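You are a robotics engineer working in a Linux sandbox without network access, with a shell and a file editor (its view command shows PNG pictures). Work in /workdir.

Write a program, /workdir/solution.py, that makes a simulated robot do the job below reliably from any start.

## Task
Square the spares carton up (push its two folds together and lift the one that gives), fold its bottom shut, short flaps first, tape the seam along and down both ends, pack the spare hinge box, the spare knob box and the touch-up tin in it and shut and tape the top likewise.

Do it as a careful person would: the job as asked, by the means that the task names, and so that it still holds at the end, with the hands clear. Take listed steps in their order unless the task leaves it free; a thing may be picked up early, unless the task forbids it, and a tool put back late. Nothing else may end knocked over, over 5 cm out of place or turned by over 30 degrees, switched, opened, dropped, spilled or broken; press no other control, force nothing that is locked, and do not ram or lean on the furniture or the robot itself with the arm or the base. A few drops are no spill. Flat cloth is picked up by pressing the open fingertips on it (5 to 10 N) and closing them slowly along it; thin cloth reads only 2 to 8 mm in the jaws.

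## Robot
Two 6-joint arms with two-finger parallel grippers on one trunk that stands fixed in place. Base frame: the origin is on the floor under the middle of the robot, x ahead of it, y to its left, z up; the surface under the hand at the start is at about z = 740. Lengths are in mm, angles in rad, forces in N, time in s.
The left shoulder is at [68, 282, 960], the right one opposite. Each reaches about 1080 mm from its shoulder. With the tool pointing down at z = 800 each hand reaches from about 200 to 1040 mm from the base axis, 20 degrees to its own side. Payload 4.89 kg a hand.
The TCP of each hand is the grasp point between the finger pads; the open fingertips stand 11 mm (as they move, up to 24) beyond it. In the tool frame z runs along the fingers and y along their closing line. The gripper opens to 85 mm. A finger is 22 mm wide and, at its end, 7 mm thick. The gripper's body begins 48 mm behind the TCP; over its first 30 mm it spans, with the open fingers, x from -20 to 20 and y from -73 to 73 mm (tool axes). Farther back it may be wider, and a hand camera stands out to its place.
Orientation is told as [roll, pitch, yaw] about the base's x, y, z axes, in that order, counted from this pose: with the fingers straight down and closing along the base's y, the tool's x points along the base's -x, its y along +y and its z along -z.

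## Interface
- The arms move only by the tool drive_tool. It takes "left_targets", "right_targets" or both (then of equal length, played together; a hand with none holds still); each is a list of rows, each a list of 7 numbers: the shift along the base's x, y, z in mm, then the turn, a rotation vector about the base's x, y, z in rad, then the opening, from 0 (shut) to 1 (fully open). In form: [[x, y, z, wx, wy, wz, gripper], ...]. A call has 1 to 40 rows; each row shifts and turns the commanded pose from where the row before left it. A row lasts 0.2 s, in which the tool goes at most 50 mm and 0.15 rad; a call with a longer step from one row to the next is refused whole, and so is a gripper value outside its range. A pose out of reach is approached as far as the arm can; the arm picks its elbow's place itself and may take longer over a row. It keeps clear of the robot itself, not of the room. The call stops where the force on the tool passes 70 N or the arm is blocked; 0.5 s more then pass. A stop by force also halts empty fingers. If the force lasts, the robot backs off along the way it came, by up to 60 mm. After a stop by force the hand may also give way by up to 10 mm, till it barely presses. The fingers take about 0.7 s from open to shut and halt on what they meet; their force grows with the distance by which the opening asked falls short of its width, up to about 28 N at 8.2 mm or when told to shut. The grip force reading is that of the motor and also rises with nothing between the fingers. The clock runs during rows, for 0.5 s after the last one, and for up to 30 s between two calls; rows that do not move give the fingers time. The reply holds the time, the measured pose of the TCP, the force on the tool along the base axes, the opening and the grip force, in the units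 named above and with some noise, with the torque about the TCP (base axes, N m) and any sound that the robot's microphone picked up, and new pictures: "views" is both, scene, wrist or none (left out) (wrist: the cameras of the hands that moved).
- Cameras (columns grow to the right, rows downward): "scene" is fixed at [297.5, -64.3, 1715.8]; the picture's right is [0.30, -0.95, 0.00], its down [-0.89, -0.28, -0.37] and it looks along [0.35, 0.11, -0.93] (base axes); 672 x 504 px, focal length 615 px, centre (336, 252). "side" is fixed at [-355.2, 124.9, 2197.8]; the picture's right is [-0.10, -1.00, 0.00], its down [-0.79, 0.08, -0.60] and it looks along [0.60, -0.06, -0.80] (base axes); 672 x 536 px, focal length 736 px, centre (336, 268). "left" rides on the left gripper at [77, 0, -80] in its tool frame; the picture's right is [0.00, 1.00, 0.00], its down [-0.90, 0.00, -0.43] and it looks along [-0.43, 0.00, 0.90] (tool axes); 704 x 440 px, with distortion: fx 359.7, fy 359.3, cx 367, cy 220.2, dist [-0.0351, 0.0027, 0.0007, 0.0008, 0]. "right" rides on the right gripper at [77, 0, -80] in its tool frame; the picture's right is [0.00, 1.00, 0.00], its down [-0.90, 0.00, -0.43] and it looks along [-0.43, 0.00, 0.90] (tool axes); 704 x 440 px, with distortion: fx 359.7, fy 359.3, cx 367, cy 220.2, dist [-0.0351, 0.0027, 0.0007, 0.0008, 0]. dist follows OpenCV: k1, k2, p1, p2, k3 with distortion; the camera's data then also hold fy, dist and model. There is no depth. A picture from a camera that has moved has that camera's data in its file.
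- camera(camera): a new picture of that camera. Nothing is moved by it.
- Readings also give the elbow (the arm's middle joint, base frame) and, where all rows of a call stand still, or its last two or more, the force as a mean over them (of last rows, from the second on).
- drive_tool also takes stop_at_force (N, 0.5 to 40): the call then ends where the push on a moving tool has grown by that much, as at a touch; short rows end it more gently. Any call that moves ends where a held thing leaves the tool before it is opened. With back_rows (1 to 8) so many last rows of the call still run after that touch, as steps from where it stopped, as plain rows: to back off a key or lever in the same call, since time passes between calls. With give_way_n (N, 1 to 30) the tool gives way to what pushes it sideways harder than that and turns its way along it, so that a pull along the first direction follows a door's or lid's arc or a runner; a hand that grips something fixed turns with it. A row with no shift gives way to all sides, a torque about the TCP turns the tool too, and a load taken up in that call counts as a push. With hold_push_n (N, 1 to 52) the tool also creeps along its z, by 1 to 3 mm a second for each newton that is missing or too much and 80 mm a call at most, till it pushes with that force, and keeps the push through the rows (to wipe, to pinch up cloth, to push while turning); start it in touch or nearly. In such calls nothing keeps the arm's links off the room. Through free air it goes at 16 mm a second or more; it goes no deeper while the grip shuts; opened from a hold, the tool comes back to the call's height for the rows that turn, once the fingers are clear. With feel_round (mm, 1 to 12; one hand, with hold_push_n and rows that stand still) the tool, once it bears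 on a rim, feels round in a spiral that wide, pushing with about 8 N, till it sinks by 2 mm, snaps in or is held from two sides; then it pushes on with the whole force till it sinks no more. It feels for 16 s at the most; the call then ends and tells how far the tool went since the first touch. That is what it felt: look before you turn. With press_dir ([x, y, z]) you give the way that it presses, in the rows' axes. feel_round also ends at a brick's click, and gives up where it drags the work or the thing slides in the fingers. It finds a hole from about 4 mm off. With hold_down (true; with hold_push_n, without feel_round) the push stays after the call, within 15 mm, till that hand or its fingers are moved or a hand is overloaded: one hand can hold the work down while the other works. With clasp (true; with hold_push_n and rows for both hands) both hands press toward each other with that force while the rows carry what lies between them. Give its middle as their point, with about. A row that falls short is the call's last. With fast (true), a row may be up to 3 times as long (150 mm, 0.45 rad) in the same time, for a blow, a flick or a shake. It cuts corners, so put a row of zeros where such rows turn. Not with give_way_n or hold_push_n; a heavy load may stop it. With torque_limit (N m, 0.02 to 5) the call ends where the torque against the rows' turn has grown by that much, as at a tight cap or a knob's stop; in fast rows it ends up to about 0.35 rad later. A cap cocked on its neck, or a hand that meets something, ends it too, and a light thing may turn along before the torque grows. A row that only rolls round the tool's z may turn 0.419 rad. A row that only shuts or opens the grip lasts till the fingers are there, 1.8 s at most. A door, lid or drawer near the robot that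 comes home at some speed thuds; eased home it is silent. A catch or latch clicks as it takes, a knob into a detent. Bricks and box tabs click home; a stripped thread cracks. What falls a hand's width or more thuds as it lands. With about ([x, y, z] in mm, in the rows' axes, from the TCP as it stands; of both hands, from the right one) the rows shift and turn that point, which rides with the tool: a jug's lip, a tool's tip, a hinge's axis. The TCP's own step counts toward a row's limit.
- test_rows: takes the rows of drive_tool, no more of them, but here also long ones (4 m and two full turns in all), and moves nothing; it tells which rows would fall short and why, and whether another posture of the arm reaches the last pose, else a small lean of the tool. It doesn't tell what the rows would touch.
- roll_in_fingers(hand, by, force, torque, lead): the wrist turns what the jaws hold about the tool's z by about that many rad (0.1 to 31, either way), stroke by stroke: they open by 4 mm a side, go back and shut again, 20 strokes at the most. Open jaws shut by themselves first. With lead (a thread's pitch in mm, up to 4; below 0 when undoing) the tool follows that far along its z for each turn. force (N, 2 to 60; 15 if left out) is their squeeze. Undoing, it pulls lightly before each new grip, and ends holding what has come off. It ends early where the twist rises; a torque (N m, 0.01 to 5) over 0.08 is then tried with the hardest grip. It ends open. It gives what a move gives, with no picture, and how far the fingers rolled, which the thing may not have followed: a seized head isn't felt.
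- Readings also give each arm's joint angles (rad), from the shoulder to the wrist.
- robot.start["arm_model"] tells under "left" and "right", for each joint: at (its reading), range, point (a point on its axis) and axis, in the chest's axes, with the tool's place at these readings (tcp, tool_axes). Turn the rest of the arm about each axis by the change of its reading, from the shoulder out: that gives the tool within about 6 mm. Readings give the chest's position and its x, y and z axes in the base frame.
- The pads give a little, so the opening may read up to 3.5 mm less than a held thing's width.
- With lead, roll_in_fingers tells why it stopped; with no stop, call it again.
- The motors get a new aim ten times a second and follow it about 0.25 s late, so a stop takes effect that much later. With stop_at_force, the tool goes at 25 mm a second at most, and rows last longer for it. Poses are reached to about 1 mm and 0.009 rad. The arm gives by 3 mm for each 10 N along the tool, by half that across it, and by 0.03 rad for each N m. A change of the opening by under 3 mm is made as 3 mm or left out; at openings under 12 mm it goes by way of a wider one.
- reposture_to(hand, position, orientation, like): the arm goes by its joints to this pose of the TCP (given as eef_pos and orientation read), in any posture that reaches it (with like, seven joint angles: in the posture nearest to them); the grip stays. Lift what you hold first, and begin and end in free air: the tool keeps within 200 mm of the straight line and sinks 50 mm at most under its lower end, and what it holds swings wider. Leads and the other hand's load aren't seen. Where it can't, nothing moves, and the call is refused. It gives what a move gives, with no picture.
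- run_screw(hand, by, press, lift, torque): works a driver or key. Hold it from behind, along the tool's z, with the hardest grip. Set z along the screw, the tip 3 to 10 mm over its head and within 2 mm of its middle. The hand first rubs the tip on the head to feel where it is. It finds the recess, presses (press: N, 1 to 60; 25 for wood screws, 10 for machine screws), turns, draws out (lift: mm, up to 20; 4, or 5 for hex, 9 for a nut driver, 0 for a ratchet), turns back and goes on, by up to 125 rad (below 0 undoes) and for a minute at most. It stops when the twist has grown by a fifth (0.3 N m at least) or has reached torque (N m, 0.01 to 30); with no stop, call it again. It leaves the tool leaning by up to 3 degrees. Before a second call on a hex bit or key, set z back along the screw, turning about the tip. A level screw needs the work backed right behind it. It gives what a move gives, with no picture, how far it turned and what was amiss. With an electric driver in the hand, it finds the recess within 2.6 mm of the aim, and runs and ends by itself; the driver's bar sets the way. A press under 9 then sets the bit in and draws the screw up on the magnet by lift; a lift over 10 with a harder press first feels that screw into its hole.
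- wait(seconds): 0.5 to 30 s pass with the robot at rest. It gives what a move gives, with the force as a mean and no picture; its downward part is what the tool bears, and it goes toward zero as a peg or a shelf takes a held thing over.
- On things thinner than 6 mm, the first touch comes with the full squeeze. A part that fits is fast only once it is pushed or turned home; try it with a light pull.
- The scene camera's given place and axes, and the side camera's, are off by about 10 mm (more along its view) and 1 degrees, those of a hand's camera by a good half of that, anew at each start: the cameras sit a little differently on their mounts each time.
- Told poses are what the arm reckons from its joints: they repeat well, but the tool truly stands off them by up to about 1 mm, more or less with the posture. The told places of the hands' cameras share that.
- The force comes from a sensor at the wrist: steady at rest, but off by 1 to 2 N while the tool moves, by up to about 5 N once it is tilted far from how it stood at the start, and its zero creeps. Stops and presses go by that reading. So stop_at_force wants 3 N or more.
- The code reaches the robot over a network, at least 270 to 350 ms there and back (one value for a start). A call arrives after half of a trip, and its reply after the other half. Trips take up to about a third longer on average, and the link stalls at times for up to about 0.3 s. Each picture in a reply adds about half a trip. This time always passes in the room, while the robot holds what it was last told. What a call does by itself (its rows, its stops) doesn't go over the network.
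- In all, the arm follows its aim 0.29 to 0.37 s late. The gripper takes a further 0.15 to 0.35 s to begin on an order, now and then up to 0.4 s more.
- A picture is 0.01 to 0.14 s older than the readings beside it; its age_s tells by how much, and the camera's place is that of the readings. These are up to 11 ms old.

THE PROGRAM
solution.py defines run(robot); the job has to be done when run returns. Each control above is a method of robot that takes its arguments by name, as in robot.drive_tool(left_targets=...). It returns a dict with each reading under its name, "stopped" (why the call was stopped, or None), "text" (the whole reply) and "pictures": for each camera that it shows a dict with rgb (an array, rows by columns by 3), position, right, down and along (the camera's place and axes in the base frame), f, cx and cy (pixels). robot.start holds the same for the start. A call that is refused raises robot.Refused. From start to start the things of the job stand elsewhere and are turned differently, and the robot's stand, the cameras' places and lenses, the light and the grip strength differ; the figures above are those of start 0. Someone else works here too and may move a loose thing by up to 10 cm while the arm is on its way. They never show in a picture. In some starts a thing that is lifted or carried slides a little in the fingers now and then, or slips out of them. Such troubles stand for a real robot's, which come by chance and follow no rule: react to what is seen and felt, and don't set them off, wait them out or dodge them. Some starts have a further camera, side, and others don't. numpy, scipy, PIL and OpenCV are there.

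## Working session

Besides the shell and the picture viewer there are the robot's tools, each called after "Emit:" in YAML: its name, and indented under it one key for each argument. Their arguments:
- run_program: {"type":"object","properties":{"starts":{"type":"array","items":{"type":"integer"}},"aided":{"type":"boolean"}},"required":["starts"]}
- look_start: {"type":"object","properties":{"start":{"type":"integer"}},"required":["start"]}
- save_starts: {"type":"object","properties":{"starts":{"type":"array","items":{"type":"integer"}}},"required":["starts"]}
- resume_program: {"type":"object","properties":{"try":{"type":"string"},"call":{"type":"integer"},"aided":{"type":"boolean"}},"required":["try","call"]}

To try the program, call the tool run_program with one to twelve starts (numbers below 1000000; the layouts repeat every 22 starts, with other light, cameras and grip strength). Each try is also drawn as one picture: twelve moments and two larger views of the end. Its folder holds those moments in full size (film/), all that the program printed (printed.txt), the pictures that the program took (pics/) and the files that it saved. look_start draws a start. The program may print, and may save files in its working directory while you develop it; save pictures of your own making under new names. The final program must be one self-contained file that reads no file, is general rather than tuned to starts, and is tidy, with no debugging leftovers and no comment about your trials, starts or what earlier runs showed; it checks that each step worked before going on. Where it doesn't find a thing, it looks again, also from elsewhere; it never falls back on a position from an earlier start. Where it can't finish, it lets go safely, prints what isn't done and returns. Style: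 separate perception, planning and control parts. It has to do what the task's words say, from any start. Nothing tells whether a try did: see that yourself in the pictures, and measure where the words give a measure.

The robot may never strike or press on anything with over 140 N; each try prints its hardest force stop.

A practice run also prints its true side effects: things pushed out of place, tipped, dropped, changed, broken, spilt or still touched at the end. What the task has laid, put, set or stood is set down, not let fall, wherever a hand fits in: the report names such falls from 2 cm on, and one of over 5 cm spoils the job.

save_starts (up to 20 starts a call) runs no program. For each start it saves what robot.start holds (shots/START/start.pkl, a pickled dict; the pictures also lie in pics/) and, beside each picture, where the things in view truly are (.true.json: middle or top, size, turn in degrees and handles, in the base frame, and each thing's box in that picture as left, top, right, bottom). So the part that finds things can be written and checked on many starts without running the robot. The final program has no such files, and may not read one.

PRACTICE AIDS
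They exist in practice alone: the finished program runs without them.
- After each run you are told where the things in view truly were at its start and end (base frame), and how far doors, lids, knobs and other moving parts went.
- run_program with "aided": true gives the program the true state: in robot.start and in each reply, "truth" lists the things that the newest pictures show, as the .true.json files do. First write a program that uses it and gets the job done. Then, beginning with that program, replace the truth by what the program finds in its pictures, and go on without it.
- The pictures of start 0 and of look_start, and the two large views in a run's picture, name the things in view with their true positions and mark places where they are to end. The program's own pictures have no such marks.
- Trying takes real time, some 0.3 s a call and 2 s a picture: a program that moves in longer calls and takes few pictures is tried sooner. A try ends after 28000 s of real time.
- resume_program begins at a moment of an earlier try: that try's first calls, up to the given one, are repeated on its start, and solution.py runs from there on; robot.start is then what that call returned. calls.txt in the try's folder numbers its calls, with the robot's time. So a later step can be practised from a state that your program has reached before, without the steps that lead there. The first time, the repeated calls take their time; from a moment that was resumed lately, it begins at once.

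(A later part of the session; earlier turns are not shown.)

```bash
cd /workdir && sed -n 1,400p src/c_planning.py
```

```text
# ======================================================================================
# Planning: kinematics and clearance
# ======================================================================================

JOINT_RANGE = np.array([[-2.967, 2.967], [-1.658, 1.955], [0.035, 2.862],
                        [-1.152, 4.765], [0.05, 2.967], [-3.054, 3.054]])
RIGHT_BASE = np.array([60.0, -420.0, 960.0])  # the left arm is the right one's mirror image
MIRROR = np.diag([1.0, -1.0, 1.0])
UPPER_ARM, FOREARM, WRIST_LINK, TOOL_LENGTH = 425.0, 392.0, 100.0, 242.0
SIDE_STEPS = (138.0, -131.0, 127.0)  # sideways offsets at the shoulder, elbow and wrist
FLANGE = np.array([[-1.0, 0, 0], [0, 0, 1], [0, 1, 0]])


def _about_x(a):
    c, s = math.cos(a), math.sin(a)
    return np.array([[1, 0, 0], [0, c, -s], [0, s, c]])


def _about_y(a):
    c, s = math.cos(a), math.sin(a)
    return np.array([[c, 0, s], [0, 1, 0], [-s, 0, c]])


def _about_z(a):
    c, s = math.cos(a), math.sin(a)
    return np.array([[c, -s, 0], [s, c, 0], [0, 0, 1]])


def arm_points(hand, q):
    """The corners of the arm's chain from its base to the TCP, and the tool's axes."""
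    plane = _about_z(q[0])
    upper = plane @ _about_y(q[1])
    fore = upper @ _about_y(q[2])
    wrist = fore @ _about_y(-q[3])
    R = wrist @ _about_x(-q[4]) @ _about_y(q[5]) @ FLANGE
    side = plane[:, 1]
    points = np.cumsum([RIGHT_BASE, side * SIDE_STEPS[0], upper[:, 2] * UPPER_ARM, side * SIDE_STEPS[1],
                        fore[:, 2] * FOREARM, side * SIDE_STEPS[2], wrist[:, 0] * WRIST_LINK,
                        R[:, 2] * TOOL_LENGTH], axis=0)
    return (points @ MIRROR, MIRROR @ R @ MIRROR) if hand == "left" else (points, R)


def joints_for(hand, pose):
    """The six joint angles that reach a pose with the elbow up, or None."""
    p, R = (MIRROR @ pose.p, MIRROR @ pose.R @ MIRROR) if hand == "left" else pose[:2]
    wrist = p - R[:, 2] * TOOL_LENGTH - RIGHT_BASE
    radius, side = math.hypot(wrist[0], wrist[1]), sum(SIDE_STEPS)
    if radius <= side:
        return None
    q0 = math.atan2(wrist[1], wrist[0]) - math.asin(side / radius)
    wrist, M = _about_z(-q0) @ wrist, _about_z(-q0) @ R @ FLANGE.T
    q4 = math.acos(np.clip(M[1, 1], -1, 1))
    pitch, q5 = math.atan2(-M[0, 1], -M[2, 1]), math.atan2(-M[1, 0], M[1, 2])
    x, z = wrist[0] - WRIST_LINK * math.cos(pitch), wrist[2] + WRIST_LINK * math.sin(pitch)
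    bend = (x * x + z * z - UPPER_ARM ** 2 - FOREARM ** 2) / (2 * UPPER_ARM * FOREARM)
    if abs(bend) > 1:
        return None
    q2 = math.acos(bend)
    q1 = math.atan2(x, z) - math.atan2(FOREARM * math.sin(q2), UPPER_ARM + FOREARM * bend)
    middle = JOINT_RANGE[3].mean()
    return np.array([q0, q1, q2, middle + wrap(q1 + q2 - pitch - middle), q4, q5])


def joint_margin(q):
    """How far the nearest joint is from the end of its range."""
    if q is None:
        return -1.0
    return float(min((q - JOINT_RANGE[:, 0]).min(), (JOINT_RANGE[:, 1] - q).min()))


def reaches(hand, *poses, margin=0.15):
    return all(joint_margin(joints_for(hand, pose)) >= margin for pose in poses)


def balls(a, b, radius, count):
    """A row of spheres (x, y, z, radius) from one point to another."""
    return np.column_stack([np.linspace(a, b, count), np.full(count, float(radius))])


def hand_balls(g):
    """Spheres round the gripper and its camera, in the tool's frame."""
    finger, link = 42.5 * g + 4, 39 + 11 * g
    return np.vstack([balls((0, 0, -255), (0, 0, -115), 43, 5),
                      balls((0, -link, -58), (0, link, -58), 23, 4),
                      balls((-38, 0, -100), (80, 0, -100), 26, 4),
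                      balls((0, finger, -25), (0, finger, 4), 12, 3),
                      balls((0, -finger, -25), (0, -finger, 4), 12, 3)])


def arm_balls(hand, q, g, load=None):
    """Spheres round an arm from its upper arm on; a load's spheres are given in the tool's frame."""
    points, R = arm_points(hand, q)
    tool = hand_balls(g) if load is None else np.vstack([hand_balls(g), load])
    tool[:, :3] = points[-1] + tool[:, :3] @ R.T
    return np.vstack([balls(points[1], points[2], 58, 9), balls(points[2], points[3], 60, 3),
                      balls(points[3], points[4], 44, 10), balls(points[4], points[5], 49, 4),
                      balls(points[5], points[6], 48, 3), tool])


TRUNK = np.vstack([balls((0, 0, 900), (20, 0, 1450), 50, 10), balls((60, -80, 1480), (60, 80, 1480), 75, 4),
                   balls((60, -330, 850), (60, 330, 850), 55, 12)])


def balls_gap(a, b):
    return float((np.linalg.norm(a[:, None, :3] - b[None, :, :3], axis=2) - a[:, None, 3] - b[None, :, 3]).min())


def furniture(table):
    """The leaflet, the rack behind it and the cabinet, placed from the table's near corner."""
    slope = math.atan2(96, 265)
    return {"leaflet": Block(table.at(440, 408, 125), table.R @ _about_x(-slope), np.array([260, 21, 141])),
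            "leaflet's stand": Block.on(table, (180, 420, 0), (700, 600, 230)),
            "rack": Block.on(table, (-20, 850, 0), (900, 1300, 260)),
            "cabinet": Block.on(table, (-800, 415, -740), (-110, 1300, 160))}


def table_block(table):
    return Block.on(table, (0, 0, -30), (1500, 1500, 0))


def thing_block(thing, pose):
    across = 2.3 if thing is TIN else 2
    return Block(pose.p, pose.R, np.array([thing.length / across, thing.width / across, thing.height / 2]))


def carton_block(site, form):
    corners = carton_panels(form).reshape(-1, 3)
    return Block.on(site, corners.min(axis=0), corners.max(axis=0))


def carton_boards(site, form):
    """A thin block for each of the carton's walls and flaps."""
    boards = []
    for panel in site.world(carton_panels(form)):
        a, b = panel[1] - panel[0], panel[3] - panel[0]
        R = axes(np.cross(a, b), a)
        boards.append(Block(panel.mean(axis=0), R, np.array([np.linalg.norm(a), np.linalg.norm(b), BOARD]) / 2))
    return boards


def thing_balls(thing, pose):
    """Spheres round a thing whose middle has this pose."""
    if thing is GUN:
        spheres = np.vstack([balls((-140, -16.5, 0), (-30, -16.5, 0), 18, 5), balls(ROLL, ROLL, 58, 1),
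                             balls((60, -30, -15), (135, -40, -15), 18, 4)])
    else:
        spheres = balls(-X * (thing.length / 2 - 26), X * (thing.length / 2 - 26), 28, 3)
    return np.column_stack([pose.p + spheres[:, :3] @ pose.R.T, spheres[:, 3]])


def clearance(joints, openings, blocks, loads=None, moving=HANDS):
    """The smallest gap from the arms to each other, and from the moving ones to the trunk and the blocks.

    A joint near the end of its range counts as a small gap, too.
    """
    arms = {hand: arm_balls(hand, q, openings[hand], (loads or {}).get(hand)) for hand, q in joints.items() if q is not None}
    gaps = [balls_gap(*arms.values())] if len(arms) == 2 else []
    for hand in joints.keys() & moving:
        gaps.append(150 * joint_margin(joints[hand]))
        if hand in arms:
            gaps += [block.gap(arms[hand]) for block in blocks] + [balls_gap(arms[hand][9:], TRUNK)]
    return min(gaps)


def pose_clearance(poses, blocks, loads=None):
    return clearance({hand: joints_for(hand, pose) for hand, pose in poses.items()},
                     {hand: 1.0 if pose.g is None else pose.g for hand, pose in poses.items()}, blocks, loads)


def first_free(hand, poses, blocks):
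    """The first of the poses that leaves the arm enough room."""
    for pose in poses:
        if pose_clearance({hand: pose}, blocks) >= 15:
            return pose
    raise Trouble(f"no room for the {hand} arm")


def rest_pose(hand):
    """Out of the way, high at the robot's side."""
    side = 1 if hand == "left" else -1
    return Pose(np.array([430.0, side * 520.0, 1170.0]), TOOL_DOWN)


def plan_travel(start, goal, openings, blocks, loads):
    """Poses for both hands that lead through free air, by the joints, to the goal poses.

    start holds both hands' poses, goal those of the hands that are to move.
    """
    def raised(poses, height):
        lifted = {hand: poses[hand].moved(Z * height) for hand in goal}
        return {hand: pose if reaches(hand, pose) else poses[hand] for hand, pose in lifted.items()}

    if not all(reaches(hand, pose, margin=0.03) for hand, pose in goal.items()):
        raise Trouble("a pose is out of reach")
    rest = {hand: rest_pose(hand) for hand in goal}
    low, high = sorted((start, goal), key=lambda poses: sum(poses[hand].p[2] for hand in goal))
    options = [[], [raised(low, 80)], [raised(high, 80)], [raised(start, 80), raised(goal, 80)],
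               [raised(start, 180), raised(goal, 180)], [rest], [raised(start, 100), rest, raised(goal, 100)]]
    options += [[{hand: rest[hand]}, {other: goal[other]}] for hand in goal for other in goal if other != hand]
    options += [[{other: goal[other]}] for other in goal if len(goal) == 2]

    def sweep(vias):
        now, states = {hand: joints_for(hand, start[hand]) for hand in HANDS}, []
        for via in [*vias, goal]:
            then = {**now, **{hand: joints_for(hand, pose) for hand, pose in via.items()}}
            if any(q is None for q in [*now.values(), *then.values()]):
                return []
            count = 1 + int(max(np.abs(then[hand] - now[hand]).max() for hand in HANDS) / 0.12)
            states += [{hand: now[hand] + (then[hand] - now[hand]) * k / count for hand in HANDS}
                       for k in range(1, count + 1)]
            now = then
        return states

    ends = min(clearance({hand: joints_for(hand, poses[hand]) for hand in HANDS}, openings, blocks, loads, goal)
               for poses in (start, {**start, **goal}))
    best_gap, best = -5.0 + min(ends, 0.0), None
    for vias in options:
        states = sweep(vias)
        gap = min((clearance(state, openings, blocks, loads, goal) for state in states), default=-math.inf)
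        if gap > best_gap:
            best_gap, best = gap, states
        if best_gap >= min(8.0 if loads.keys() & goal else 25.0, ends - 2.0):
            break
    if best is None:
        raise Trouble("no free way for the arms")
    path = [{hand: arm_points(hand, state[hand]) for hand in goal} for state in best[:-1]]
    return [{hand: Pose(points[-1], R, goal[hand].g) for hand, (points, R) in step.items()} for step in path] + [goal]


def plan_carry(hand, poses, goal, blocks, loads):
    """Poses that take a held thing to the goal straight, as low as there is room and tipping it no more than needed.

    poses holds where both hands are. The result is None if there is no such way.
    """
    start, whole = poses[hand], goal.R @ poses[hand].R.T
    tip = turn_between(np.eye(3), turn_onto(whole[2], Z))
    spin = turn_between(turn_by(tip), whole)[2]
    now, openings = {hand: joints_for(hand, poses[hand]) for hand in HANDS}, {hand: poses[hand].g for hand in HANDS}

    def gap(q):
        return clearance(now | {hand: q}, openings, blocks, loads, [hand])

    needed = min(8.0, *(gap(joints_for(hand, pose)) - 2 for pose in (start, goal)))
    for rise, angle in itertools.product((None, 0, 40, 120, 200), (spin, spin - math.copysign(2 * math.pi, spin))):
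        a, b = (pose.p if rise is None else np.array([*pose.p[:2], max(start.p[2], goal.p[2]) + rise])
                for pose in (start, goal))
        count = 2 + int(max(np.linalg.norm(b - a) / 28, math.hypot(angle, np.linalg.norm(tip)) / 0.12))
        path = [Pose(a + (b - a) * t, turn(Z, angle * t) @ turn_by(tip * t) @ start.R) for t in np.linspace(0, 1, count)]
        joints = [joints_for(hand, pose) for pose in (start, *path, goal)]
        if all(q is not None and gap(q) >= needed for q in joints) and np.abs(np.diff(joints[1:-1], axis=0)).max() < 0.5:
            return [{hand: pose} for pose in (*path, goal)]
    return None


# ======================================================================================
# Planning: where the hands go in each step
# ======================================================================================

ENDS = (("left", -1.0), ("right", 1.0))  # which hand works at which end of the carton
SIDES = (("left", 1.0), ("right", -1.0))  # ... and at which of its long sides


def tip_length(g):
    """How far the fingertips stand beyond the TCP at an opening."""
    return float(np.interp(g, [0.2, 0.4, 0.6, 0.8, 1.0], [24, 23, 21, 17, 11]))


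def tips_on(point, normal, R, g):
    """The pose in which the fingertips' leading edge touches a surface at this point."""
    edge = 11 * np.clip(-6 * (normal @ R[:, 0]), -1, 1)
    return Pose(point - R[:, 2] * tip_length(g) - R[:, 0] * edge, R, g)


def leaning(out, lean):
    """Fingers down, with the wrist leaning outward and the camera on the outer side."""
    return axes(-Z * math.cos(lean) - out * math.sin(lean), out)


def fold_poses(flat, gap=0.0, height=0.0, right_lean=rad(1)):
    """The fingers' flanks beside the two folds of the flat carton."""
    reach = {"left": LENGTH / 2, "right": LENGTH / 2 + WIDTH - 10 * math.tan(right_lean - rad(1))}
    poses = {}
    for hand, sign in ENDS:
        R = leaning(flat.e1 * sign, right_lean if hand == "right" else rad(1))
        tip = flat.at(sign * (reach[hand] + gap), 0, 2 + height)
        poses[hand] = Pose(tip - R[:, 2] * 23 + R[:, 0] * 11, R, 0.4)
    return poses


def opening_poses(site, angle, squeeze=0.0, ease=0.0):
    """The right hand behind the rising fold and the left at the other, with the end walls at this many degrees."""
    flat = fold_poses(site)
    fold = site.at(LENGTH / 2 + WIDTH * math.cos(rad(angle)), 0, 4 + WIDTH * math.sin(rad(angle)))
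    R = turn(site.e2, -rad(np.interp(angle, [25, 90, 150], [0, 42, 55]))) @ flat["right"].R
    aside, overlap = np.interp(angle, [6, 45], [11.5, 14]), np.interp(angle, [6, 45], [14, 10])
    right = Pose(fold + R[:, 0] * (aside - squeeze) - R[:, 2] * (overlap + ease), R, 0.4)
    tilt = turn(site.e2, -rad(np.interp(angle, [30, 100], [0, 30])))
    heel = -Z * 23 - site.e1 * 11
    left = Pose(flat["left"].p + heel - tilt @ heel + site.e1 * squeeze, tilt @ flat["left"].R, 0.4)
    return {"left": left, "right": right}


CLASP_LEAN = rad(32)
CLASP_SWING = (rad(52), rad(-38))  # where a quarter turn of the hands begins and ends
CARRY_SWING = rad(18)


def clasp_poses(site, height, swing, gaps=(0.0, 0.0), back=0.0):
    """Both hands' fingertips on the middles of the end walls; swing leans them toward the robot."""
    up, poses = turn(site.e1, swing) @ Z, {}
    for (hand, sign), gap in zip(ENDS, gaps):
        out = site.e1 * sign
        R = axes(-up * math.cos(CLASP_LEAN) - out * math.sin(CLASP_LEAN), out)
        poses[hand] = tips_on(site.at(sign * (LENGTH / 2 + BOARD + gap), 0, height), out, R, 0.8).backed(back)
    return poses


def flap_tips(crease, out, angle, radius, lean, g, gap=0.0):
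    """Fingertips on the outside of a flap that is bent inward by this many degrees from upright."""
    along = Z * math.cos(rad(angle)) - out * math.sin(rad(angle))
    normal = out * math.cos(rad(angle)) + Z * math.sin(rad(angle))
    return tips_on(crease + along * radius + normal * (BOARD + gap), normal, leaning(out, lean), g)


OVERBEND = 168.0  # degrees


def short_flap_poses(site, middle, angle, gap=0.0):
    """Both hands on the short flaps; middle is the height of the middle of the walls."""
    lean = rad(np.interp(angle, [120, 170], [25, 0]))
    return {hand: flap_tips(site.at(sign * LENGTH / 2, 0, middle + SHORT_CREASE), site.e1 * sign,
                            angle, 55, lean, 0.6, gap) for hand, sign in ENDS}


def long_flap_poses(site, middle, angle, gap=0.0):
    """Both hands on the faces of the long flaps, in line with each other."""
    return {hand: flap_tips(site.at(0, sign * WIDTH / 2, middle + LONG_CREASE), site.e2 * sign,
                            angle, 58, rad(25), 1.0, gap) for hand, sign in SIDES}


def seam_hold_pose(site, middle, gap=0.0):
    """The left hand's fingers, one on each long flap, near the left end."""
    return tips_on(site.at(-70, 0, middle + HALF_SHUT + gap), Z, leaning(-site.e1, rad(45)), 0.8)


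def side_hold_pose(site, middle, gap=0.0):
    """The left hand's fingers on the far long flap, out of the tape gun's way."""
    out = site.e2 * math.cos(rad(35)) - site.e1 * math.sin(rad(35))
    return tips_on(site.at(0, 68, middle + HALF_SHUT + gap), Z, leaning(out, rad(38)), 0.15)


GUN_SLANT = rad(48)  # the hand leans back over the handle, which then rests against the palm
GUN_IN_TOOL = axes(-Z * math.cos(GUN_SLANT) + X * math.sin(GUN_SLANT), X).T
GUN_GRIP = Pose(HANDLE, GUN_IN_TOOL.T)  # the hand's pose, from the gun's middle
GUN_LOAD = thing_balls(GUN, GUN_GRIP.inverse())
GUN_CARRY = 45.0  # how high the gun is carried as it lies
GUN_OPENING = 0.6
GUN_SPARE_PLACE = (750, 140)  # on the table, where it has room however far it sticks out of the hand
TILT_FIRST, TILT_LAST = 70.0, -10.0  # degrees, at the end wall where the tape begins and where it ends
TAPE_LEG = 66.0


def gun_grasp_pose(gun):
    return flat_pose(GUN, gun).then(GUN_GRIP)


def holds_gun_level(hand):
    return angle_between(hand.R @ GUN_IN_TOOL[:, 2], Z) < 0.3


def can_grasp(grasp):
    return reaches("right", grasp, grasp.backed(90), grasp.moved(Z * 90), margin=0.25)


def gun_drag_pose(gun):
    """A grip on the end of the handle, turned as far as the arm needs to reach a gun that lies far off."""
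    butt = gun.shifted(-120, HANDLE[1])
    for yaw in (0, -5, 5, -10, 10, -15, 15, -20, -25):
        pose = Pose(butt.at(0, 0, GUN.height / 2), butt.shifted(0, 0, rad(yaw)).R @ GUN_IN_TOOL.T)
        if can_grasp(pose):
            return pose
    raise Trouble("the tape gun is out of reach")


def gun_rest(home, spare=0.0):
    """The place most like the gun's own at which the arm can lay it down and take it up, with reach to spare."""
    toward = unit((RIGHT_BASE - home.origin) * (1, 1, 0))
    for share in np.arange(0, 3, 0.05):
        for sign in (-1, 1):
            site = Site(home.origin + toward * 50 * share, home.yaw + sign * rad(26) * share)
            if can_grasp(gun_grasp_pose(site)):
                return Site(site.origin + toward * spare, site.yaw)
    raise Trouble("the tape gun's place is out of reach")


class Station(NamedTuple):
    """A place of the roller's middle (along the carton, height), the way off the card there, and the gun's tilt."""
    place: np.ndarray
    normal: np.ndarray
    tilt: float
```

```bash
cd /workdir && sed -n 400,783p src/c_planning.py
```

```text
    tilt: float


def seam_stations(top):
    """The roller's way in parts: up the right end and onto the top, along it, over its left edge, and down that end."""
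    end = LENGTH / 2 + BOARD

    def station(along, height, degrees, tilt):
        normal = np.array([math.cos(rad(degrees)), math.sin(rad(degrees))])
        return Station(np.array([along, height]) + normal * ROLLER_RADIUS, normal, tilt)

    leg, corner = np.linspace(top - TAPE_LEG, top - 6, 6), (20, 45, 70, 90)
    first = ([station(end, height, 0, TILT_FIRST) for height in leg]
             + [station(end - 1, top - 1, angle, TILT_FIRST) for angle in corner]
             + [station(along, top, 90, TILT_FIRST) for along in (112, 98, 80, 60)])
    second = [station(along, top, 90, np.interp(along, [-10, 50], [TILT_LAST, TILT_FIRST]))
              for along in (50, 38, 26, 14, 2, -10, -28, -46, -64, -82, -98, -112)]
    return (first, second, [station(1 - end, top - 1, 180 - angle, TILT_LAST) for angle in corner[::-1]],
            [station(-end, height, 180, TILT_LAST) for height in leg[::-1]])


def taping_pose(site, along, height, tilt):
    """The right hand's pose with the gun upright over the seam and its roller's middle at this place."""
    slope = rad(50 + tilt)
    nose = site.e1 * math.cos(slope) - Z * math.sin(slope)
    back = site.e1 * math.sin(slope) + Z * math.cos(slope)
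    gun = np.column_stack([nose, back, np.cross(nose, back)])
    return Pose(site.at(along, 0, height) + gun @ (HANDLE - ROLLER), gun @ GUN_IN_TOOL.T, 0.0)


def staging_poses(table, site, top, gun):
    """Beside the carton's right end: the gun as it lay at its site, then upright at the last and at the first tilt."""
    place = taping_pose(site, LENGTH / 2 + BOARD + 45, max(top - TAPE_LEG, 90), TILT_FIRST).p
    flat = Pose(table.at(table.local(place)[0], 100, GUN.height / 2 + GUN_CARRY), gun_grasp_pose(gun).R)
    return [flat] + [Pose(place, taping_pose(site, 0, 0, tilt).R) for tilt in (TILT_LAST, TILT_FIRST)]


HOVER = 80.0  # how high over its grasp the hand looks at an item
CARRY_HEIGHT = 55.0
OVER_FLAPS = 220.0


def item_grasp_pose(place, item, height=0.0):
    """From above across the item's width; place.e1 runs along its length, on the camera's side.

    A box is taken off its middle and the tin with a leaning wrist, so that the hand fits between the long flaps.
    """
    aside, depth, lean = (0, 2, rad(19)) if item is TIN else (10, 13, 0.0)
    return Pose(place.at(aside, 0, item.height - depth + height), leaning(place.e1, lean))


def item_opening(item):
    return (item.width + 14) / 85


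def choose_grasp(item, site, blocks, hand_now):
    """The way round to take an item that leaves the hand most room for the least turning, and that room."""
    yaws = np.arange(12) * math.pi / 6 if item is TIN else (site.yaw, site.yaw + math.pi)

    def room(place):
        grasp = item_grasp_pose(place, item).opened(item_opening(item))
        return min(25, *(pose_clearance({"left": grasp.moved(Z * height)}, blocks) for height in (0, HOVER)))

    place = max((Site(site.origin, yaw) for yaw in yaws),
                key=lambda place: room(place) - np.linalg.norm(turn_between(hand_now.R, item_grasp_pose(place, item).R)))
    return place, room(place)


def packing_place(site, item):
    """Where an item lies in the carton, and how high its foot is.

    All lie across the middle, the small box on the large one, where the short flaps swing past them.
    """
    across, yaw, foot = {HINGE_BOX: (-31.5, 90, BOARD), KNOB_BOX: (-31.5, 90, BOARD + HINGE_BOX.height),
                         TIN: (53, -90, BOARD)}[item]
    return site.shifted(0, across, rad(yaw)), foot


def is_packed(item, pose, site):
    """Whether an item stands near enough to its place in the carton to leave room for the others and the flaps."""
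    place, foot = packing_place(site, item)
    along, across, up = np.abs((pose.p - flat_pose(item, place, foot).p) @ site.R)
    if up > 9 or angle_between(pose.R[:, 2], Z) > rad(12):
        return False
    if item is TIN:
        return along < 26 and across < 110
    return along < 9 and across < 7 and abs(wrap(site_under(pose).yaw - place.yaw, math.pi)) < rad(10)


PARKING_LANE = 90.0  # from the table's left edge; this strip leads past the leaflet
LANE_END = 310.0  # from the table's front edge


def in_lane(table, point):
    along, back, _ = table.local(point)
    return along < 170 and back > LANE_END


def packing_way(table, site, item, now):
    """The hand's poses from where it lifted an item, out of the parking lane and over the far flap into the carton."""
    place, foot = packing_place(site, item)
    grasp, way = item_grasp_pose(place, item), []
    over = grasp.moved(Z * OVER_FLAPS + (site.origin - place.origin) / 2)
    if in_lane(table, now.p):
        end = table.at(PARKING_LANE, LANE_END, now.p[2] - TABLE_Z)
        way = [Pose(end, now.R), Pose(site.at(-20, 135, over.p[2] - TABLE_Z), grasp.R)]
    return way + [over], [grasp.moved(Z * 110), grasp.moved(Z * foot)]


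def is_parked(table, site):
    along, back, _ = table.local(site.origin)
    return along < 160 and back > 450


def overpasses(table, item, sites):
    """Over how many of the other items at these sites an item has to be carried, now or later, if it is parked first."""
    way = np.linspace(sites[item].origin, table.at(PARKING_LANE, LANE_END), 20)
    return sum(ITEMS.index(other) > ITEMS.index(item) or np.linalg.norm(way - site.origin, axis=1).min() < 70
               for other, site in sites.items() if other is not item)


def parking_place(table, item, blocks):
    """The farthest free place on the strip of table to the left of the leaflet."""
    for back in range(690, 450, -10):
        place = table.shifted(PARKING_LANE, back, math.pi)
        grasp = item_grasp_pose(place, item).opened(item_opening(item))
        if pose_clearance({"left": grasp}, blocks) >= 12:
            return place
    raise Trouble(f"no free place for the {item.name}")


CAMERA_PLACE = np.array([77.0, 0.0, -80.0])  # of a hand's camera, in the tool's frame
CLEAR_SIGHT = axes((-0.25, 0.0, 0.968), Y)  # the line of sight that passes well over the fingers


def look_pose(eye, target, right):
    """The pose that puts the hand's camera at eye, looking at target, with this way to the picture's right."""
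    R = axes(target - eye, right) @ CLEAR_SIGHT.T
    return Pose(eye - R @ CAMERA_PLACE, R, 1.0)


def overhead_poses(hand, target, distance, right, aside=0 * X):
    """Poses that look down on a point: from above and this far aside, then from more and more toward the shoulder."""
    shoulder = MIRROR @ RIGHT_BASE if hand == "left" else RIGHT_BASE
    home = unit((shoulder - target) * (1, 1, 0))
    for slant, farther in itertools.product(np.radians([0, 8, 16, 24, 32, 40]), (0, 90)):
        eye = target + aside + (distance + farther) * (Z * math.cos(slant) + home * math.sin(slant))
        for roll in (0, 180, 30, -30, 150, -150):
            yield look_pose(eye, target, turn(Z, rad(roll)) @ right)


def end_view_poses(hand, site, form, higher=0.0):
    """Poses that look at the hand's end of the opened carton from outside and above."""
    sign = dict(ENDS)[hand]
    end, top = (carton_panels(form)[..., 0] * sign).max(), form.top + higher
    for out, up in ((150, 170), (115, 200), (70, 230)):
        for aside in (0, 50, -50, 100, -100):
            yield look_pose(site.at(sign * (end + out), aside, top + up), site.at(sign * end, 0, form.top - 30),
                            -site.e2 * sign)


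AHEAD = Site((300, 0), rad(-45))  # round here the search for the table's corner begins
LOOKOUTS = {"left": ((170, 190), (430, 170), (90, 560)), "right": ((800, 200),)}  # places on the table


def calibration_poses(hand, table):
    """Views of the leaflet from all sides, with the wrist rolled this way and that."""
    spots = {"left": [(110, 150, 320, 90), (200, 90, 400, 30), (290, 20, 290, 0), (410, 40, 300, -60), (300, 170, 400, -90)],
             "right": [(660, 100, 320, -45), (470, 170, 420, -90), (450, 10, 290, 0), (270, 110, 340, 30), (360, 70, 400, 90)]}
    target = table.at(420, 380, 110)
    for *place, roll in spots[hand]:
        eye = table.at(*place)
        yield look_pose(eye, target, turn(target - eye, rad(roll)) @ -table.e1)


def _turning_gaps(site, blocks):
    first, last = CLASP_SWING
    yield pose_clearance(fold_poses(site, 12), blocks)
    yield pose_clearance(clasp_poses(site, HALF_WIDE, first, (15, 85), 30), blocks)
    for height, swing in ((HALF_OPEN, first), (HALF_OPEN, last), (HALF_SHUT, last), (HALF_OPEN, CARRY_SWING)):
        yield pose_clearance(clasp_poses(site, height, swing, (15, 15), 50), blocks)
        yield pose_clearance(clasp_poses(site, height, swing), blocks)


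def _taping_gaps(site, blocks):
    loads, wall = {"right": GUN_LOAD}, LENGTH / 2 + BOARD + ROLLER_RADIUS
    for middle in (HALF_OPEN, HALF_SHUT):
        top = middle + HALF_SHUT
        for along, height in ((-wall, top + 12), (-wall, top - TAPE_LEG)):
            yield 15 + pose_clearance({"left": side_hold_pose(site, middle),
                                       "right": taping_pose(site, along, height, TILT_LAST)}, blocks, loads)
        yield pose_clearance({"left": seam_hold_pose(site, middle),
                              "right": taping_pose(site, wall + 25, top - TAPE_LEG, TILT_FIRST)}, blocks, loads)
        yield pose_clearance(clasp_poses(site, middle, CARRY_SWING, (15, 15), 50), blocks)
        yield pose_clearance(short_flap_poses(site, middle, 0, 15), blocks)
        yield pose_clearance(long_flap_poses(site, middle, 0, 15), blocks)


def choose_site(table, gaps, yaws):
    """The place near the table's front edge that leaves the arms the most room in the given poses."""
    blocks, least, best = furniture(table).values(), math.inf, None
    for along in range(180, 460, 20):
        for yaw in yaws:
            site = table.shifted(along, 140, rad(yaw))
            crowding = sum(math.exp(-gap / 8) for gap in gaps(site, blocks))
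            if crowding < least:
                least, best = crowding, site
    if min(gaps(best, blocks)) < 0:
        raise Trouble("no room to work on the table")
    return best


def choose_sites(table):
    """Where the carton is squared and turned over, and where it is folded, packed and taped."""
    return choose_site(table, _turning_gaps, (-20, -27, -34)), choose_site(table, _taping_gaps, (0, 4, 8, -4))



# ======================================================================================
# Planning: setting a fallen thing right
# ======================================================================================

TIGHT = -4.0  # the spheres round a hand are this much larger than the hand
BACK_OFF = 55.0


class Rescue(NamedTuple):
    """The hand's poses on its way to a fallen thing, the thing's width there, and the hand's pose to let it go."""
    way_in: list
    width: float
    release: Pose


def pinches(thing):
    """Where a thing can be gripped, from its middle: the point, the closing line and the width there."""
    if thing is GUN:
        for along, aside in itertools.product((0, -30), (0, -6, 6)):
            yield HANDLE + X * along + Z * aside, Y, HANDLE_WIDTH
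            yield HANDLE + X * along + Y * aside, Z, HANDLE_HEIGHT
    elif thing is TIN:
        for k in range(12):
            yield from ((Z * height, turn(Z, k * math.pi / 12) @ X, thing.width) for height in (10, -10))
            yield turn(Z, k * math.pi / 6) @ X * 14, Z, thing.height
    else:
        for along, aside in itertools.product(np.array([0, -1, 1]) * (thing.length / 2 - 18), (-1, 1)):
            yield X * along + Z * aside * 8, Y, thing.width
            yield X * along + Y * aside * 15, Z, thing.height


@functools.cache
def grips(thing):
    """The hand's poses on a thing, from its middle, in which only the fingers touch it; each with its width there."""
    skin, found = np.column_stack([SKINS[thing][::3], np.zeros(len(SKINS[thing][::3]))]), []
    for (point, line, width), angle, side in itertools.product(pinches(thing), np.arange(32) * math.pi / 16, (-1, 1)):
        along = turn(line, angle) @ (X if abs(line[2]) > 0.5 else Z)
        grip = Pose(point, axes(along, np.cross(line * side, along)), (width + (26 if thing is GUN else 13)) / 85)
        body = hand_balls(grip.g)[:-6]
        if balls_gap(np.column_stack([grip.p + body[:, :3] @ grip.R.T, body[:, 3]]), skin) >= TIGHT:
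            found.append((grip, width))
    return found


def clears_table(pose):
    """Whether the hand's body and fingertips are clear of the table, also as the fingers close."""
    up, body = pose.R[2], hand_balls(pose.g)[:-6]
    tips = np.abs(up[:2]) @ (11, 42.5 * pose.g + 7) - up[2] * tip_length(pose.g - 0.15)
    return up[2] < 0.3 and pose.p[2] - TABLE_Z > max(tips + 0.5, (body[:, 3] - body[:, :3] @ up).max() + TIGHT)


def room_at(hand, pose, blocks):
    """The room that the arm has in a pose low over the table, and on its way back from there."""
    if not (clears_table(pose) and reaches(hand, pose, pose.backed(BACK_OFF), pose.backed(BACK_OFF).moved(Z * 60))):
        return -math.inf
    if arm_points(hand, joints_for(hand, pose))[0][:-1, 2].min() < TABLE_Z + 60:
        return -math.inf
    return min(pose_clearance({hand: pose.backed(distance)}, blocks) for distance in (0, BACK_OFF))


def can_take(thing, site, blocks):
    """Whether a thing that lies flat at this site can be taken in the usual way."""
    if thing is not GUN:
        return choose_grasp(thing, site, blocks, rest_pose("left"))[1] >= 0
    grasp = gun_grasp_pose(site).opened(GUN_OPENING)
    return can_grasp(grasp) and room_at("right", grasp, blocks) >= 0


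def ways_up(thing, up):
    """The ways up, in its own frame, in which to set down a thing that now has this way up; the best first.

    An item that is let go with a little of the turn still to come tips the rest by itself. The gun
    is stood on its nose where it cannot be laid flat at once. Last, a thing may just be moved.
    """
    if thing is GUN:
        return [Z, GUN_STANDING, up]
    tipping = [turn(np.cross(Z, up), rad(short)) @ Z for short in (15, 30, 43)] if -0.7 < up[2] < 0.5 else []
    return [Z, *tipping, X, -X, up]


def spare_spots(thing, table, near, blocks):
    """Free places on the table for a thing, the nearest to a site first."""
    if thing is GUN:
        spots = [near] + [Site(table.at(along, back), near.yaw) for along in range(560, 841, 70) for back in (150, 210)]
        radius = 65
    else:
        spots = [Site(table.at(along, back), near.yaw) for along in range(90, 600, 40) for back in range(90, 700, 40)]
        radius = thing.length / 2 + 40
    free = [spot for spot in spots if all(block.gap(balls(*[spot.at(0, 0, 8)] * 2, radius, 1)) > 0 for block in blocks)]
    return sorted(free, key=near.distance)[:12]


def rescue_ways_in(thing, pose, blocks, boards):
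    """Ways for the hand from free air to a grip on a fallen thing, the best first: the poses, the grip and the width.

    In boards, the carton is a set of walls; in blocks it is solid.
    """
    hand, ways = thing.hand, []
    for grip, width in grips(thing):
        grasp = pose.then(grip)
        room = room_at(hand, grasp, boards)
        if room < TIGHT:
            continue
        for height in (40, 100, 160, 220):
            above = grasp.backed(BACK_OFF).moved(Z * height)
            room = min(room, *(pose_clearance({hand: way}, boards) for way in (above, grasp.moved(Z * height))))
            if room < TIGHT or pose_clearance({hand: above}, blocks) >= 10:
                break
        strain = (20 * abs(math.asin(grip.R[0, 2]) - GUN_SLANT) + 0.2 * np.linalg.norm(grip.p - HANDLE) if thing is GUN
                  else 5 * angle_between(grasp.R[:, 2], -Z) + 0.1 * np.linalg.norm(grip.p) + 0.3 * (pose.p[2] - grasp.p[2]))
        if room >= TIGHT:
            ways.append((strain - min(room, 8), [above, grasp.backed(BACK_OFF), grasp], grip, width))
    return [way[1:] for way in sorted(ways, key=lambda way: way[0])]


def set_downs(thing, level, ways, spots, blocks):
    """The poses, a level one turned and shifted to the spots, in which one of these ways' grips can set a thing down."""
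    for spot, yaw in itertools.product(spots, (0, 3, -3, 6, 1, -1, 2, -2, 4, -4, 5, -5)):
        rest = Pose(spot.origin * (1, 1, 0), turn(Z, spot.yaw + yaw * math.pi / 6)).then(level)
        if ways and all(block.gap(thing_balls(thing, rest)) >= 5 for block in blocks):
            fitting = (way for way in ways if room_at(thing.hand, rest.then(way[1]), blocks) >= 0)
            yield from ((rest, way) for way in itertools.islice(fitting, 1))


def plan_rescue(thing, pose, spots, blocks, boards, moves):
    """The first of at most so many moves that set a fallen thing right at one of the spots; or None."""
    ways = rescue_ways_in(thing, pose, blocks, boards)
    for up in ways_up(thing, pose.R[2]):
        upright, level = up[2] > 0.7, turn_onto(up, Z)
        level = Pose(Z * (TABLE_Z + under_middle(thing, level)), level)
        fitting = [way for way in ways if (upright or moves > 1) and clears_table(level.then(way[1]))][:24]
        for rest, (way_in, grip, width) in itertools.islice(set_downs(thing, level, fitting, spots, blocks),
                                                            None if upright else 36 // moves ** 2):
            if (can_take(thing, site_under(rest), blocks) if upright
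                    else plan_rescue(thing, rest, spots[:3], blocks, boards, moves - 1)):
                return Rescue(way_in, width, rest.then(grip))
    return None



def plan_drag(thing, pose, table, blocks, boards):
    """The hand's poses to press on a cramped thing and slide it to where it has more room: above, first, last; or None."""
    hand, skin = thing.hand, pose.p + SKINS[thing] @ pose.R.T
    walls = [board for board in boards if board.middle[2] + np.abs(board.R[2]) @ board.half > skin[:, 2].min() + 8]
    ways = [turn(Z, k * math.pi / 8) @ table.e1 for k in range(16)]

    def room(shift):
        spheres = thing_balls(thing, pose.moved(shift))
        return min(40, table.local(spheres[:, :3])[:, :2].min() - 25, *(wall.gap(spheres) for wall in walls))

    def presses(shift):
        point = pose.p + unit(shift) * 8
        top = skin[np.linalg.norm((skin - point)[:, :2], axis=1) < 16, 2].max()
        for lean, out in itertools.product(np.radians([0, 12, 24]), ways):
            yield tips_on(np.array([*point[:2], top]), Z, leaning(out, lean), 0.2)

    cramped = room(0 * X)
    shifts = [way * length for way in ways for length in (15, 25, 40, 60, 90, 130)
              if room(way * length) > cramped + 8 and min(room(way * part) for part in range(5, length, 10)) > min(cramped, 3) - 2]
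    for shift in sorted(shifts, key=lambda shift: 0.05 * np.linalg.norm(shift) - room(shift))[:8]:
        for first in presses(shift):
            rise = next((rise for rise in (50, 120, 190) if pose_clearance({hand: first.moved(Z * rise)}, blocks) >= 10), 220)
            if all(pose_clearance({hand: first.moved(step + Z * height)}, boards) >= 0
                   for step in (0 * X, shift) for height in (0, rise / 2, rise)):
                return first.moved(Z * rise), first, first.moved(shift)
    return None
```

```bash
cd /workdir && sed -n 1,300p src/d_control.py
```

```text
# ======================================================================================
# Control: moving the arms
# ======================================================================================

class Slipped(Trouble):
    """A held thing left the fingers."""


class Arms:
    """Drives the hands through absolute poses and keeps the newest readings."""

    def __init__(self, robot):
        self.robot, self.reply = robot, robot.start
        self.aim = {hand: self.pose(hand) for hand in HANDS}
        self.blocks = {}  # what travel keeps clear of, by name
        self.loads = {}  # hand -> spheres round what it holds
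        self.released_at = None  # where the last held thing left a hand
        self.heard = ""

    def pose(self, hand):
        R = Rotation.from_euler("xyz", self.reply[hand + "_orientation"]).as_matrix() @ TOOL_DOWN
        return Pose(np.array(self.reply[hand + "_eef_pos"], float), R, min(1.0, max(0.0, self.width(hand) / 85)))

    def width(self, hand):
        return float(self.reply[hand + "_width"])

    def force(self, hand):
        return np.array(self.reply[hand + "_contact_force"], float)

    def holds(self, hand):
        """Whether something keeps the fingers from closing as far as they are told to."""
        return self.width(hand) > max(10.0, 85 * self.aim[hand].g + 1.5)

    def unload(self, hand):
        pose = self.pose(hand)
        self.released_at = pose.p + pose.R @ self.loads.pop(hand)[:, :3].mean(axis=0)

    def forget_aims(self, hands=HANDS):
        for hand in hands:
            self.aim[hand] = self.pose(hand).opened(self.aim[hand].g)

    def _steps(self, path, step, twist):
        """The path cut into steps that are short enough for one row each."""
        now, steps = {hand: self.aim[hand] for hand in path[0]}, []
        for poses in path:
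            shifts = {hand: pose.p - now[hand].p for hand, pose in poses.items()}
            turns = {hand: turn_between(now[hand].R, pose.R) for hand, pose in poses.items()}
            count = max(1, *(math.ceil(np.linalg.norm(v) / step) for v in shifts.values()),
                        *(math.ceil(np.linalg.norm(v) / twist) for v in turns.values()))
            for k in range(1, count + 1):
                steps.append({hand: Pose(now[hand].p + shifts[hand] * k / count,
                                         turn_by(turns[hand] * k / count) @ now[hand].R,
                                         now[hand].g if pose.g is None else pose.g) for hand, pose in poses.items()})
            now = steps[-1]
        return steps

    def _drive(self, steps, options):
        targets = {}
        for hand in steps[0]:
            poses = [self.aim[hand]] + [poses[hand] for poses in steps]
            targets[hand + "_targets"] = [
                [round(float(v), 6) for v in (*(b.p - a.p), *turn_between(a.R, b.R), b.g)]
                for a, b in zip(poses, poses[1:])]
        self.reply = self.robot.drive_tool(**targets, **options)
        self.heard += str(self.reply.get("heard") or "")
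        self.aim.update(steps[-1])
        return self.reply["stopped"]

    def move(self, path, step=45.0, twist=0.14, settle=0, touch=None):
        """Goes in straight lines through one or more sets of poses {hand: pose}.

        settle adds rows at rest, over which the force is averaged. With touch, the move ends
        where the push has grown by that much; the result tells whether it did.
        """
        steps = self._steps(path if isinstance(path, list) else [path], step, twist)
        steps += [steps[-1]] * settle
        options = {} if touch is None else {"stop_at_force": touch}
        while steps:
            stopped = self._drive(steps[:40], options)
            if stopped:
                self.forget_aims()
            for hand in list(self.loads):
                if not self.holds(hand) or (stopped and "left the tool" in stopped and f"({hand} hand)" in stopped):
                    self.unload(hand)
                    raise Slipped("a held thing left the fingers")
            if not stopped:
                steps = steps[40:]
                continue
            if "as much as was asked" in stopped:
                return True
            if "left the tool" not in stopped:
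                raise Trouble(stopped)
            reached = np.argmin([sum(np.linalg.norm(pose.p - self.aim[hand].p) for hand, pose in poses.items())
                                 for poses in steps[:40]])
            steps = self._steps(steps[reached:], step, twist)
        for hand in HANDS:
            if np.linalg.norm(self.pose(hand).p - self.aim[hand].p) > 25:
                self.forget_aims([hand])
                raise Trouble(f"the {hand} hand fell short")
        return False

    def shift(self, hand, by, **how):
        return self.move({hand: self.aim[hand].moved(by)}, **how)

    def grip(self, hand, g):
        self.move({hand: self.aim[hand].opened(g)}, settle=1)

    def way_to(self, goal):
        """A path through free air to the poses, round the known blocks."""
        openings = {hand: max(self.aim[hand].g, goal.get(hand, self.aim[hand]).g or 0.0) for hand in HANDS}
        return plan_travel(self.aim, goal, openings, self.blocks.values(), self.loads)

    def travel(self, goal):
        self.move(self.way_to(goal), step=30.0 if self.loads else 45.0, settle=2)
        self.forget_aims(goal)

    def carry(self, hand, *goals):
        """Takes a held thing through the hand's poses, by low and level ways where there are any."""
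        for goal in goals:
            path = plan_carry(hand, self.aim, goal.opened(None), self.blocks.values(), self.loads)
            if path:
                self.move(path, step=30.0, settle=2 * (goal is goals[-1]))
            else:
                trace("no level way", self)
                self.travel({hand: goal.opened(None)})

    def lower(self, hand, pose, early):
        """Lowers a held thing until it lands near the hand's pose, or up to so many mm sooner; tells whether it did.

        A thing that has slid in the fingers lands early.
        """
        if self.move({hand: pose.moved(Z * early).opened(None)}, step=5, touch=6, settle=2):
            trace("met %.1f" % (self.pose(hand).p[2] - pose.p[2]), self)
            return False
        landed = self.move({hand: pose.moved(-Z * 10).opened(None)}, step=2, touch=3.5)
        trace("put %s %.1f" % (landed, self.pose(hand).p[2] - pose.p[2]), self)
        return landed

    def let_go(self, hand, g):
        self.unload(hand)
        self.grip(hand, g)

    def rest(self, *hands):
        goal = {hand: rest_pose(hand) for hand in hands or HANDS}
        if any(np.linalg.norm(pose.p - self.aim[hand].p) > 10 for hand, pose in goal.items()):
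            self.travel(goal)

    def draw_back(self):
        """Takes the empty hands out of whatever they are low over: back along the fingers, then up."""
        self.forget_aims()
        for hand in HANDS:
            pose = self.aim[hand]
            for height in (330, 260, 190):
                path = [pose.backed(20), pose.backed(20).at_height(TABLE_Z + height)]
                if pose.p[2] < TABLE_Z + height and hand not in self.loads and reaches(hand, *path, margin=0.05):
                    self.move([{hand: pose} for pose in path], step=20)
                    break

    def press_down(self, hand, pose, push):
        """Goes to the pose and on downward until the hand pushes with this force; tells how deep it got."""
        free = self.force(hand)
        self.move({hand: pose}, step=8, settle=2)
        for _ in range(8):
            missing = push - (self.force(hand)[2] - free[2])
            if missing < 1:
                break
            self.shift(hand, -Z * min(0.6 * missing, 3.0), settle=2)
        return pose.p[2] - self.pose(hand).p[2]


# ======================================================================================
# Control: the carton
# ======================================================================================

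def raised(poses, height):
    return {hand: pose.moved(Z * height) for hand, pose in poses.items()}


def feel_forces(arms):
    return {hand: arms.force(hand) for hand in HANDS}


def pinch_force(arms, site, free):
    """How hard the hands push toward each other along the carton."""
    return np.mean([sign * (arms.force(hand) - free[hand]) @ site.e1 for hand, sign in ENDS])


def come_in(arms, poses):
    """The last stretch toward a thing, on which nothing should be touched."""
    if arms.move(poses, step=10, touch=6, settle=2):
        raise Trouble("a hand met something on its way in")


def flank_folds(arms, flat, right_lean=rad(1)):
    arms.travel(fold_poses(flat, 12, 40, right_lean))
    come_in(arms, fold_poses(flat, 12, 0, right_lean))


def slide_flat(arms, flat, site):
    """Takes the flat carton between the hands by its two folds and slides it to the site."""
    leans = [rad(lean) for lean in range(1, -40, -4)
             if reaches("right", *(fold_poses(flat, 12, height, rad(lean))["right"] for height in (0, 40)), margin=0.3)]
    if not leans:
        raise Trouble("the carton's far fold is out of reach")
    flank_folds(arms, flat, leans[0])
    arms.move(fold_poses(flat, -1, 0, leans[0]), step=4, settle=1)
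    trace("pinch", arms)
    arms.move([fold_poses(flat.towards(site, k / 8), -1, 0, leans[0]) for k in range(1, 9)], step=15)
    arms.move([fold_poses(site, 10, 0, leans[0]), fold_poses(site, 10, 60, leans[0])], step=10)


def square_up(arms, site):
    """Pushes the folds together and lifts the one that gives, past square so that it stays near it."""
    flank_folds(arms, site)
    free, squeeze = feel_forces(arms), 1.0
    arms.move(fold_poses(site, -squeeze), step=3, settle=2)
    for lift in range(2, 16, 2):
        if pinch_force(arms, site, free) < 24:
            squeeze += 1.2
        poses = fold_poses(site, -squeeze)
        arms.move({"left": poses["left"], "right": poses["right"].moved(Z * lift)}, step=1, settle=2)
        trace("squeeze", arms)
    if pinch_force(arms, site, free) < 4:
        arms.move(fold_poses(site, 10, 14), step=5)
        raise Trouble("the folds were not between the hands")
    arms.move([opening_poses(site, 12, 3), opening_poses(site, 20, 1)]
              + [opening_poses(site, angle) for angle in range(30, 101, 10)], step=10)
    trace("100", arms)
    left = arms.aim["left"]
    arms.move([{"left": left.moved(-site.e1 * 25 + Z * 8)}, {"left": left.moved(-site.e1 * 100 + Z * 100)}], step=25)
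    arms.move([{"right": opening_poses(site, angle)["right"]} for angle in (110, 120, 130)], step=10, touch=12)
    trace("130", arms)
    arms.move([{"right": opening_poses(site, angle, ease=np.interp(angle, [50, 130], [6, 0]))["right"]}
               for angle in range(120, 39, -10)], step=15)
    arms.shift("right", site.e1 * 40 + Z * 60)


def clasp(arms, site, form, swing):
    """Clasps the carton by its end walls, which squares it; returns how far the hands are told to go into them."""
    gaps = (15.0, 15.0 + 1.2 * form.middle / math.tan(rad(form.skew)))
    arms.travel(clasp_poses(site, form.middle, swing, gaps, 40))
    come_in(arms, clasp_poses(site, form.middle, swing, gaps))
    free = feel_forces(arms)
    arms.move(clasp_poses(site, form.middle, swing, (6, 6)), step=10)
    for depth in np.arange(2.0, 8.0):
        arms.move(clasp_poses(site, form.middle, swing, (-depth, -depth)), step=3, settle=2)
        if pinch_force(arms, site, free) > 8:
            trace("clasp %g" % depth, arms)
            return depth
    arms.move(clasp_poses(site, form.middle, swing, gaps), step=10)
    raise Trouble("the carton was not between the hands")


def set_carton_down(arms, site, height, swing, depth):
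    arms.move(clasp_poses(site, height + 8, swing, (-depth, -depth)), step=10, settle=2)
    trace("over", arms)
    landed = arms.move(clasp_poses(site, height - 12, swing, (-depth, -depth)), step=2, touch=5)
    height = arms.pose("left").p[2] - clasp_poses(site, 0, swing)["left"].p[2]
    trace("down %s %.1f" % (landed, height), arms)
    arms.move(clasp_poses(site, height, swing, (15, 15)), step=4)
    arms.move(clasp_poses(site, height, swing, (15, 15), 70), step=25)


def quarter_turn(arms, start, site, before, after):
    """Rolls the carton away from the robot onto its next face, and sets it down at the site."""
    first, last = CLASP_SWING
    depth = clasp(arms, start, before, first)
    path = []
    for angle in np.linspace(0, math.pi / 2, 10):
        clear = before.middle * math.cos(angle) + after.middle * math.sin(angle) + 14
        path.append(clasp_poses(start.towards(site, angle / (math.pi / 2)), clear, first - angle, (-depth, -depth)))
    arms.move(path, step=18, twist=0.09)
    set_carton_down(arms, site, after.middle, last, depth)


def carry_carton(arms, start, site, form):
    """Moves the carton to another site, just clear of the table."""
    depth = clasp(arms, start, form, CARRY_SWING)
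    arms.move([clasp_poses(start.towards(site, k / 6), form.middle + 8, CARRY_SWING, (-depth, -depth)) for k in range(7)],
              step=15, twist=0.07)
    set_carton_down(arms, site, form.middle, CARRY_SWING, depth)


def fold_short_flaps(arms, site, middle):
    """Bends both short flaps far in, so that they spring back only to about level."""
    arms.travel(raised(short_flap_poses(site, middle, 0, 14), 50))
    come_in(arms, short_flap_poses(site, middle, 0, 14))
    free = feel_forces(arms)
    angles = np.linspace(0, OVERBEND, 11)
    path = [short_flap_poses(site, middle, angle) for angle in angles]
    arms.move(path, step=12, settle=2, touch=16)
    trace("short", arms, True)
    reached = angles[np.argmin([np.linalg.norm(poses["left"].p - arms.aim["left"].p) for poses in path])]
    felt = min(np.linalg.norm(arms.force(hand) - free[hand]) for hand in HANDS)
    arms.move([short_flap_poses(site, middle, angle, 3) for angle in np.linspace(reached, min(reached, 50), 6)], step=15)
    arms.move(raised(arms.aim, 80))
    trace("short off", arms, True)
    if felt < 1.5:
        raise Trouble("a short flap was not under its hand")
```

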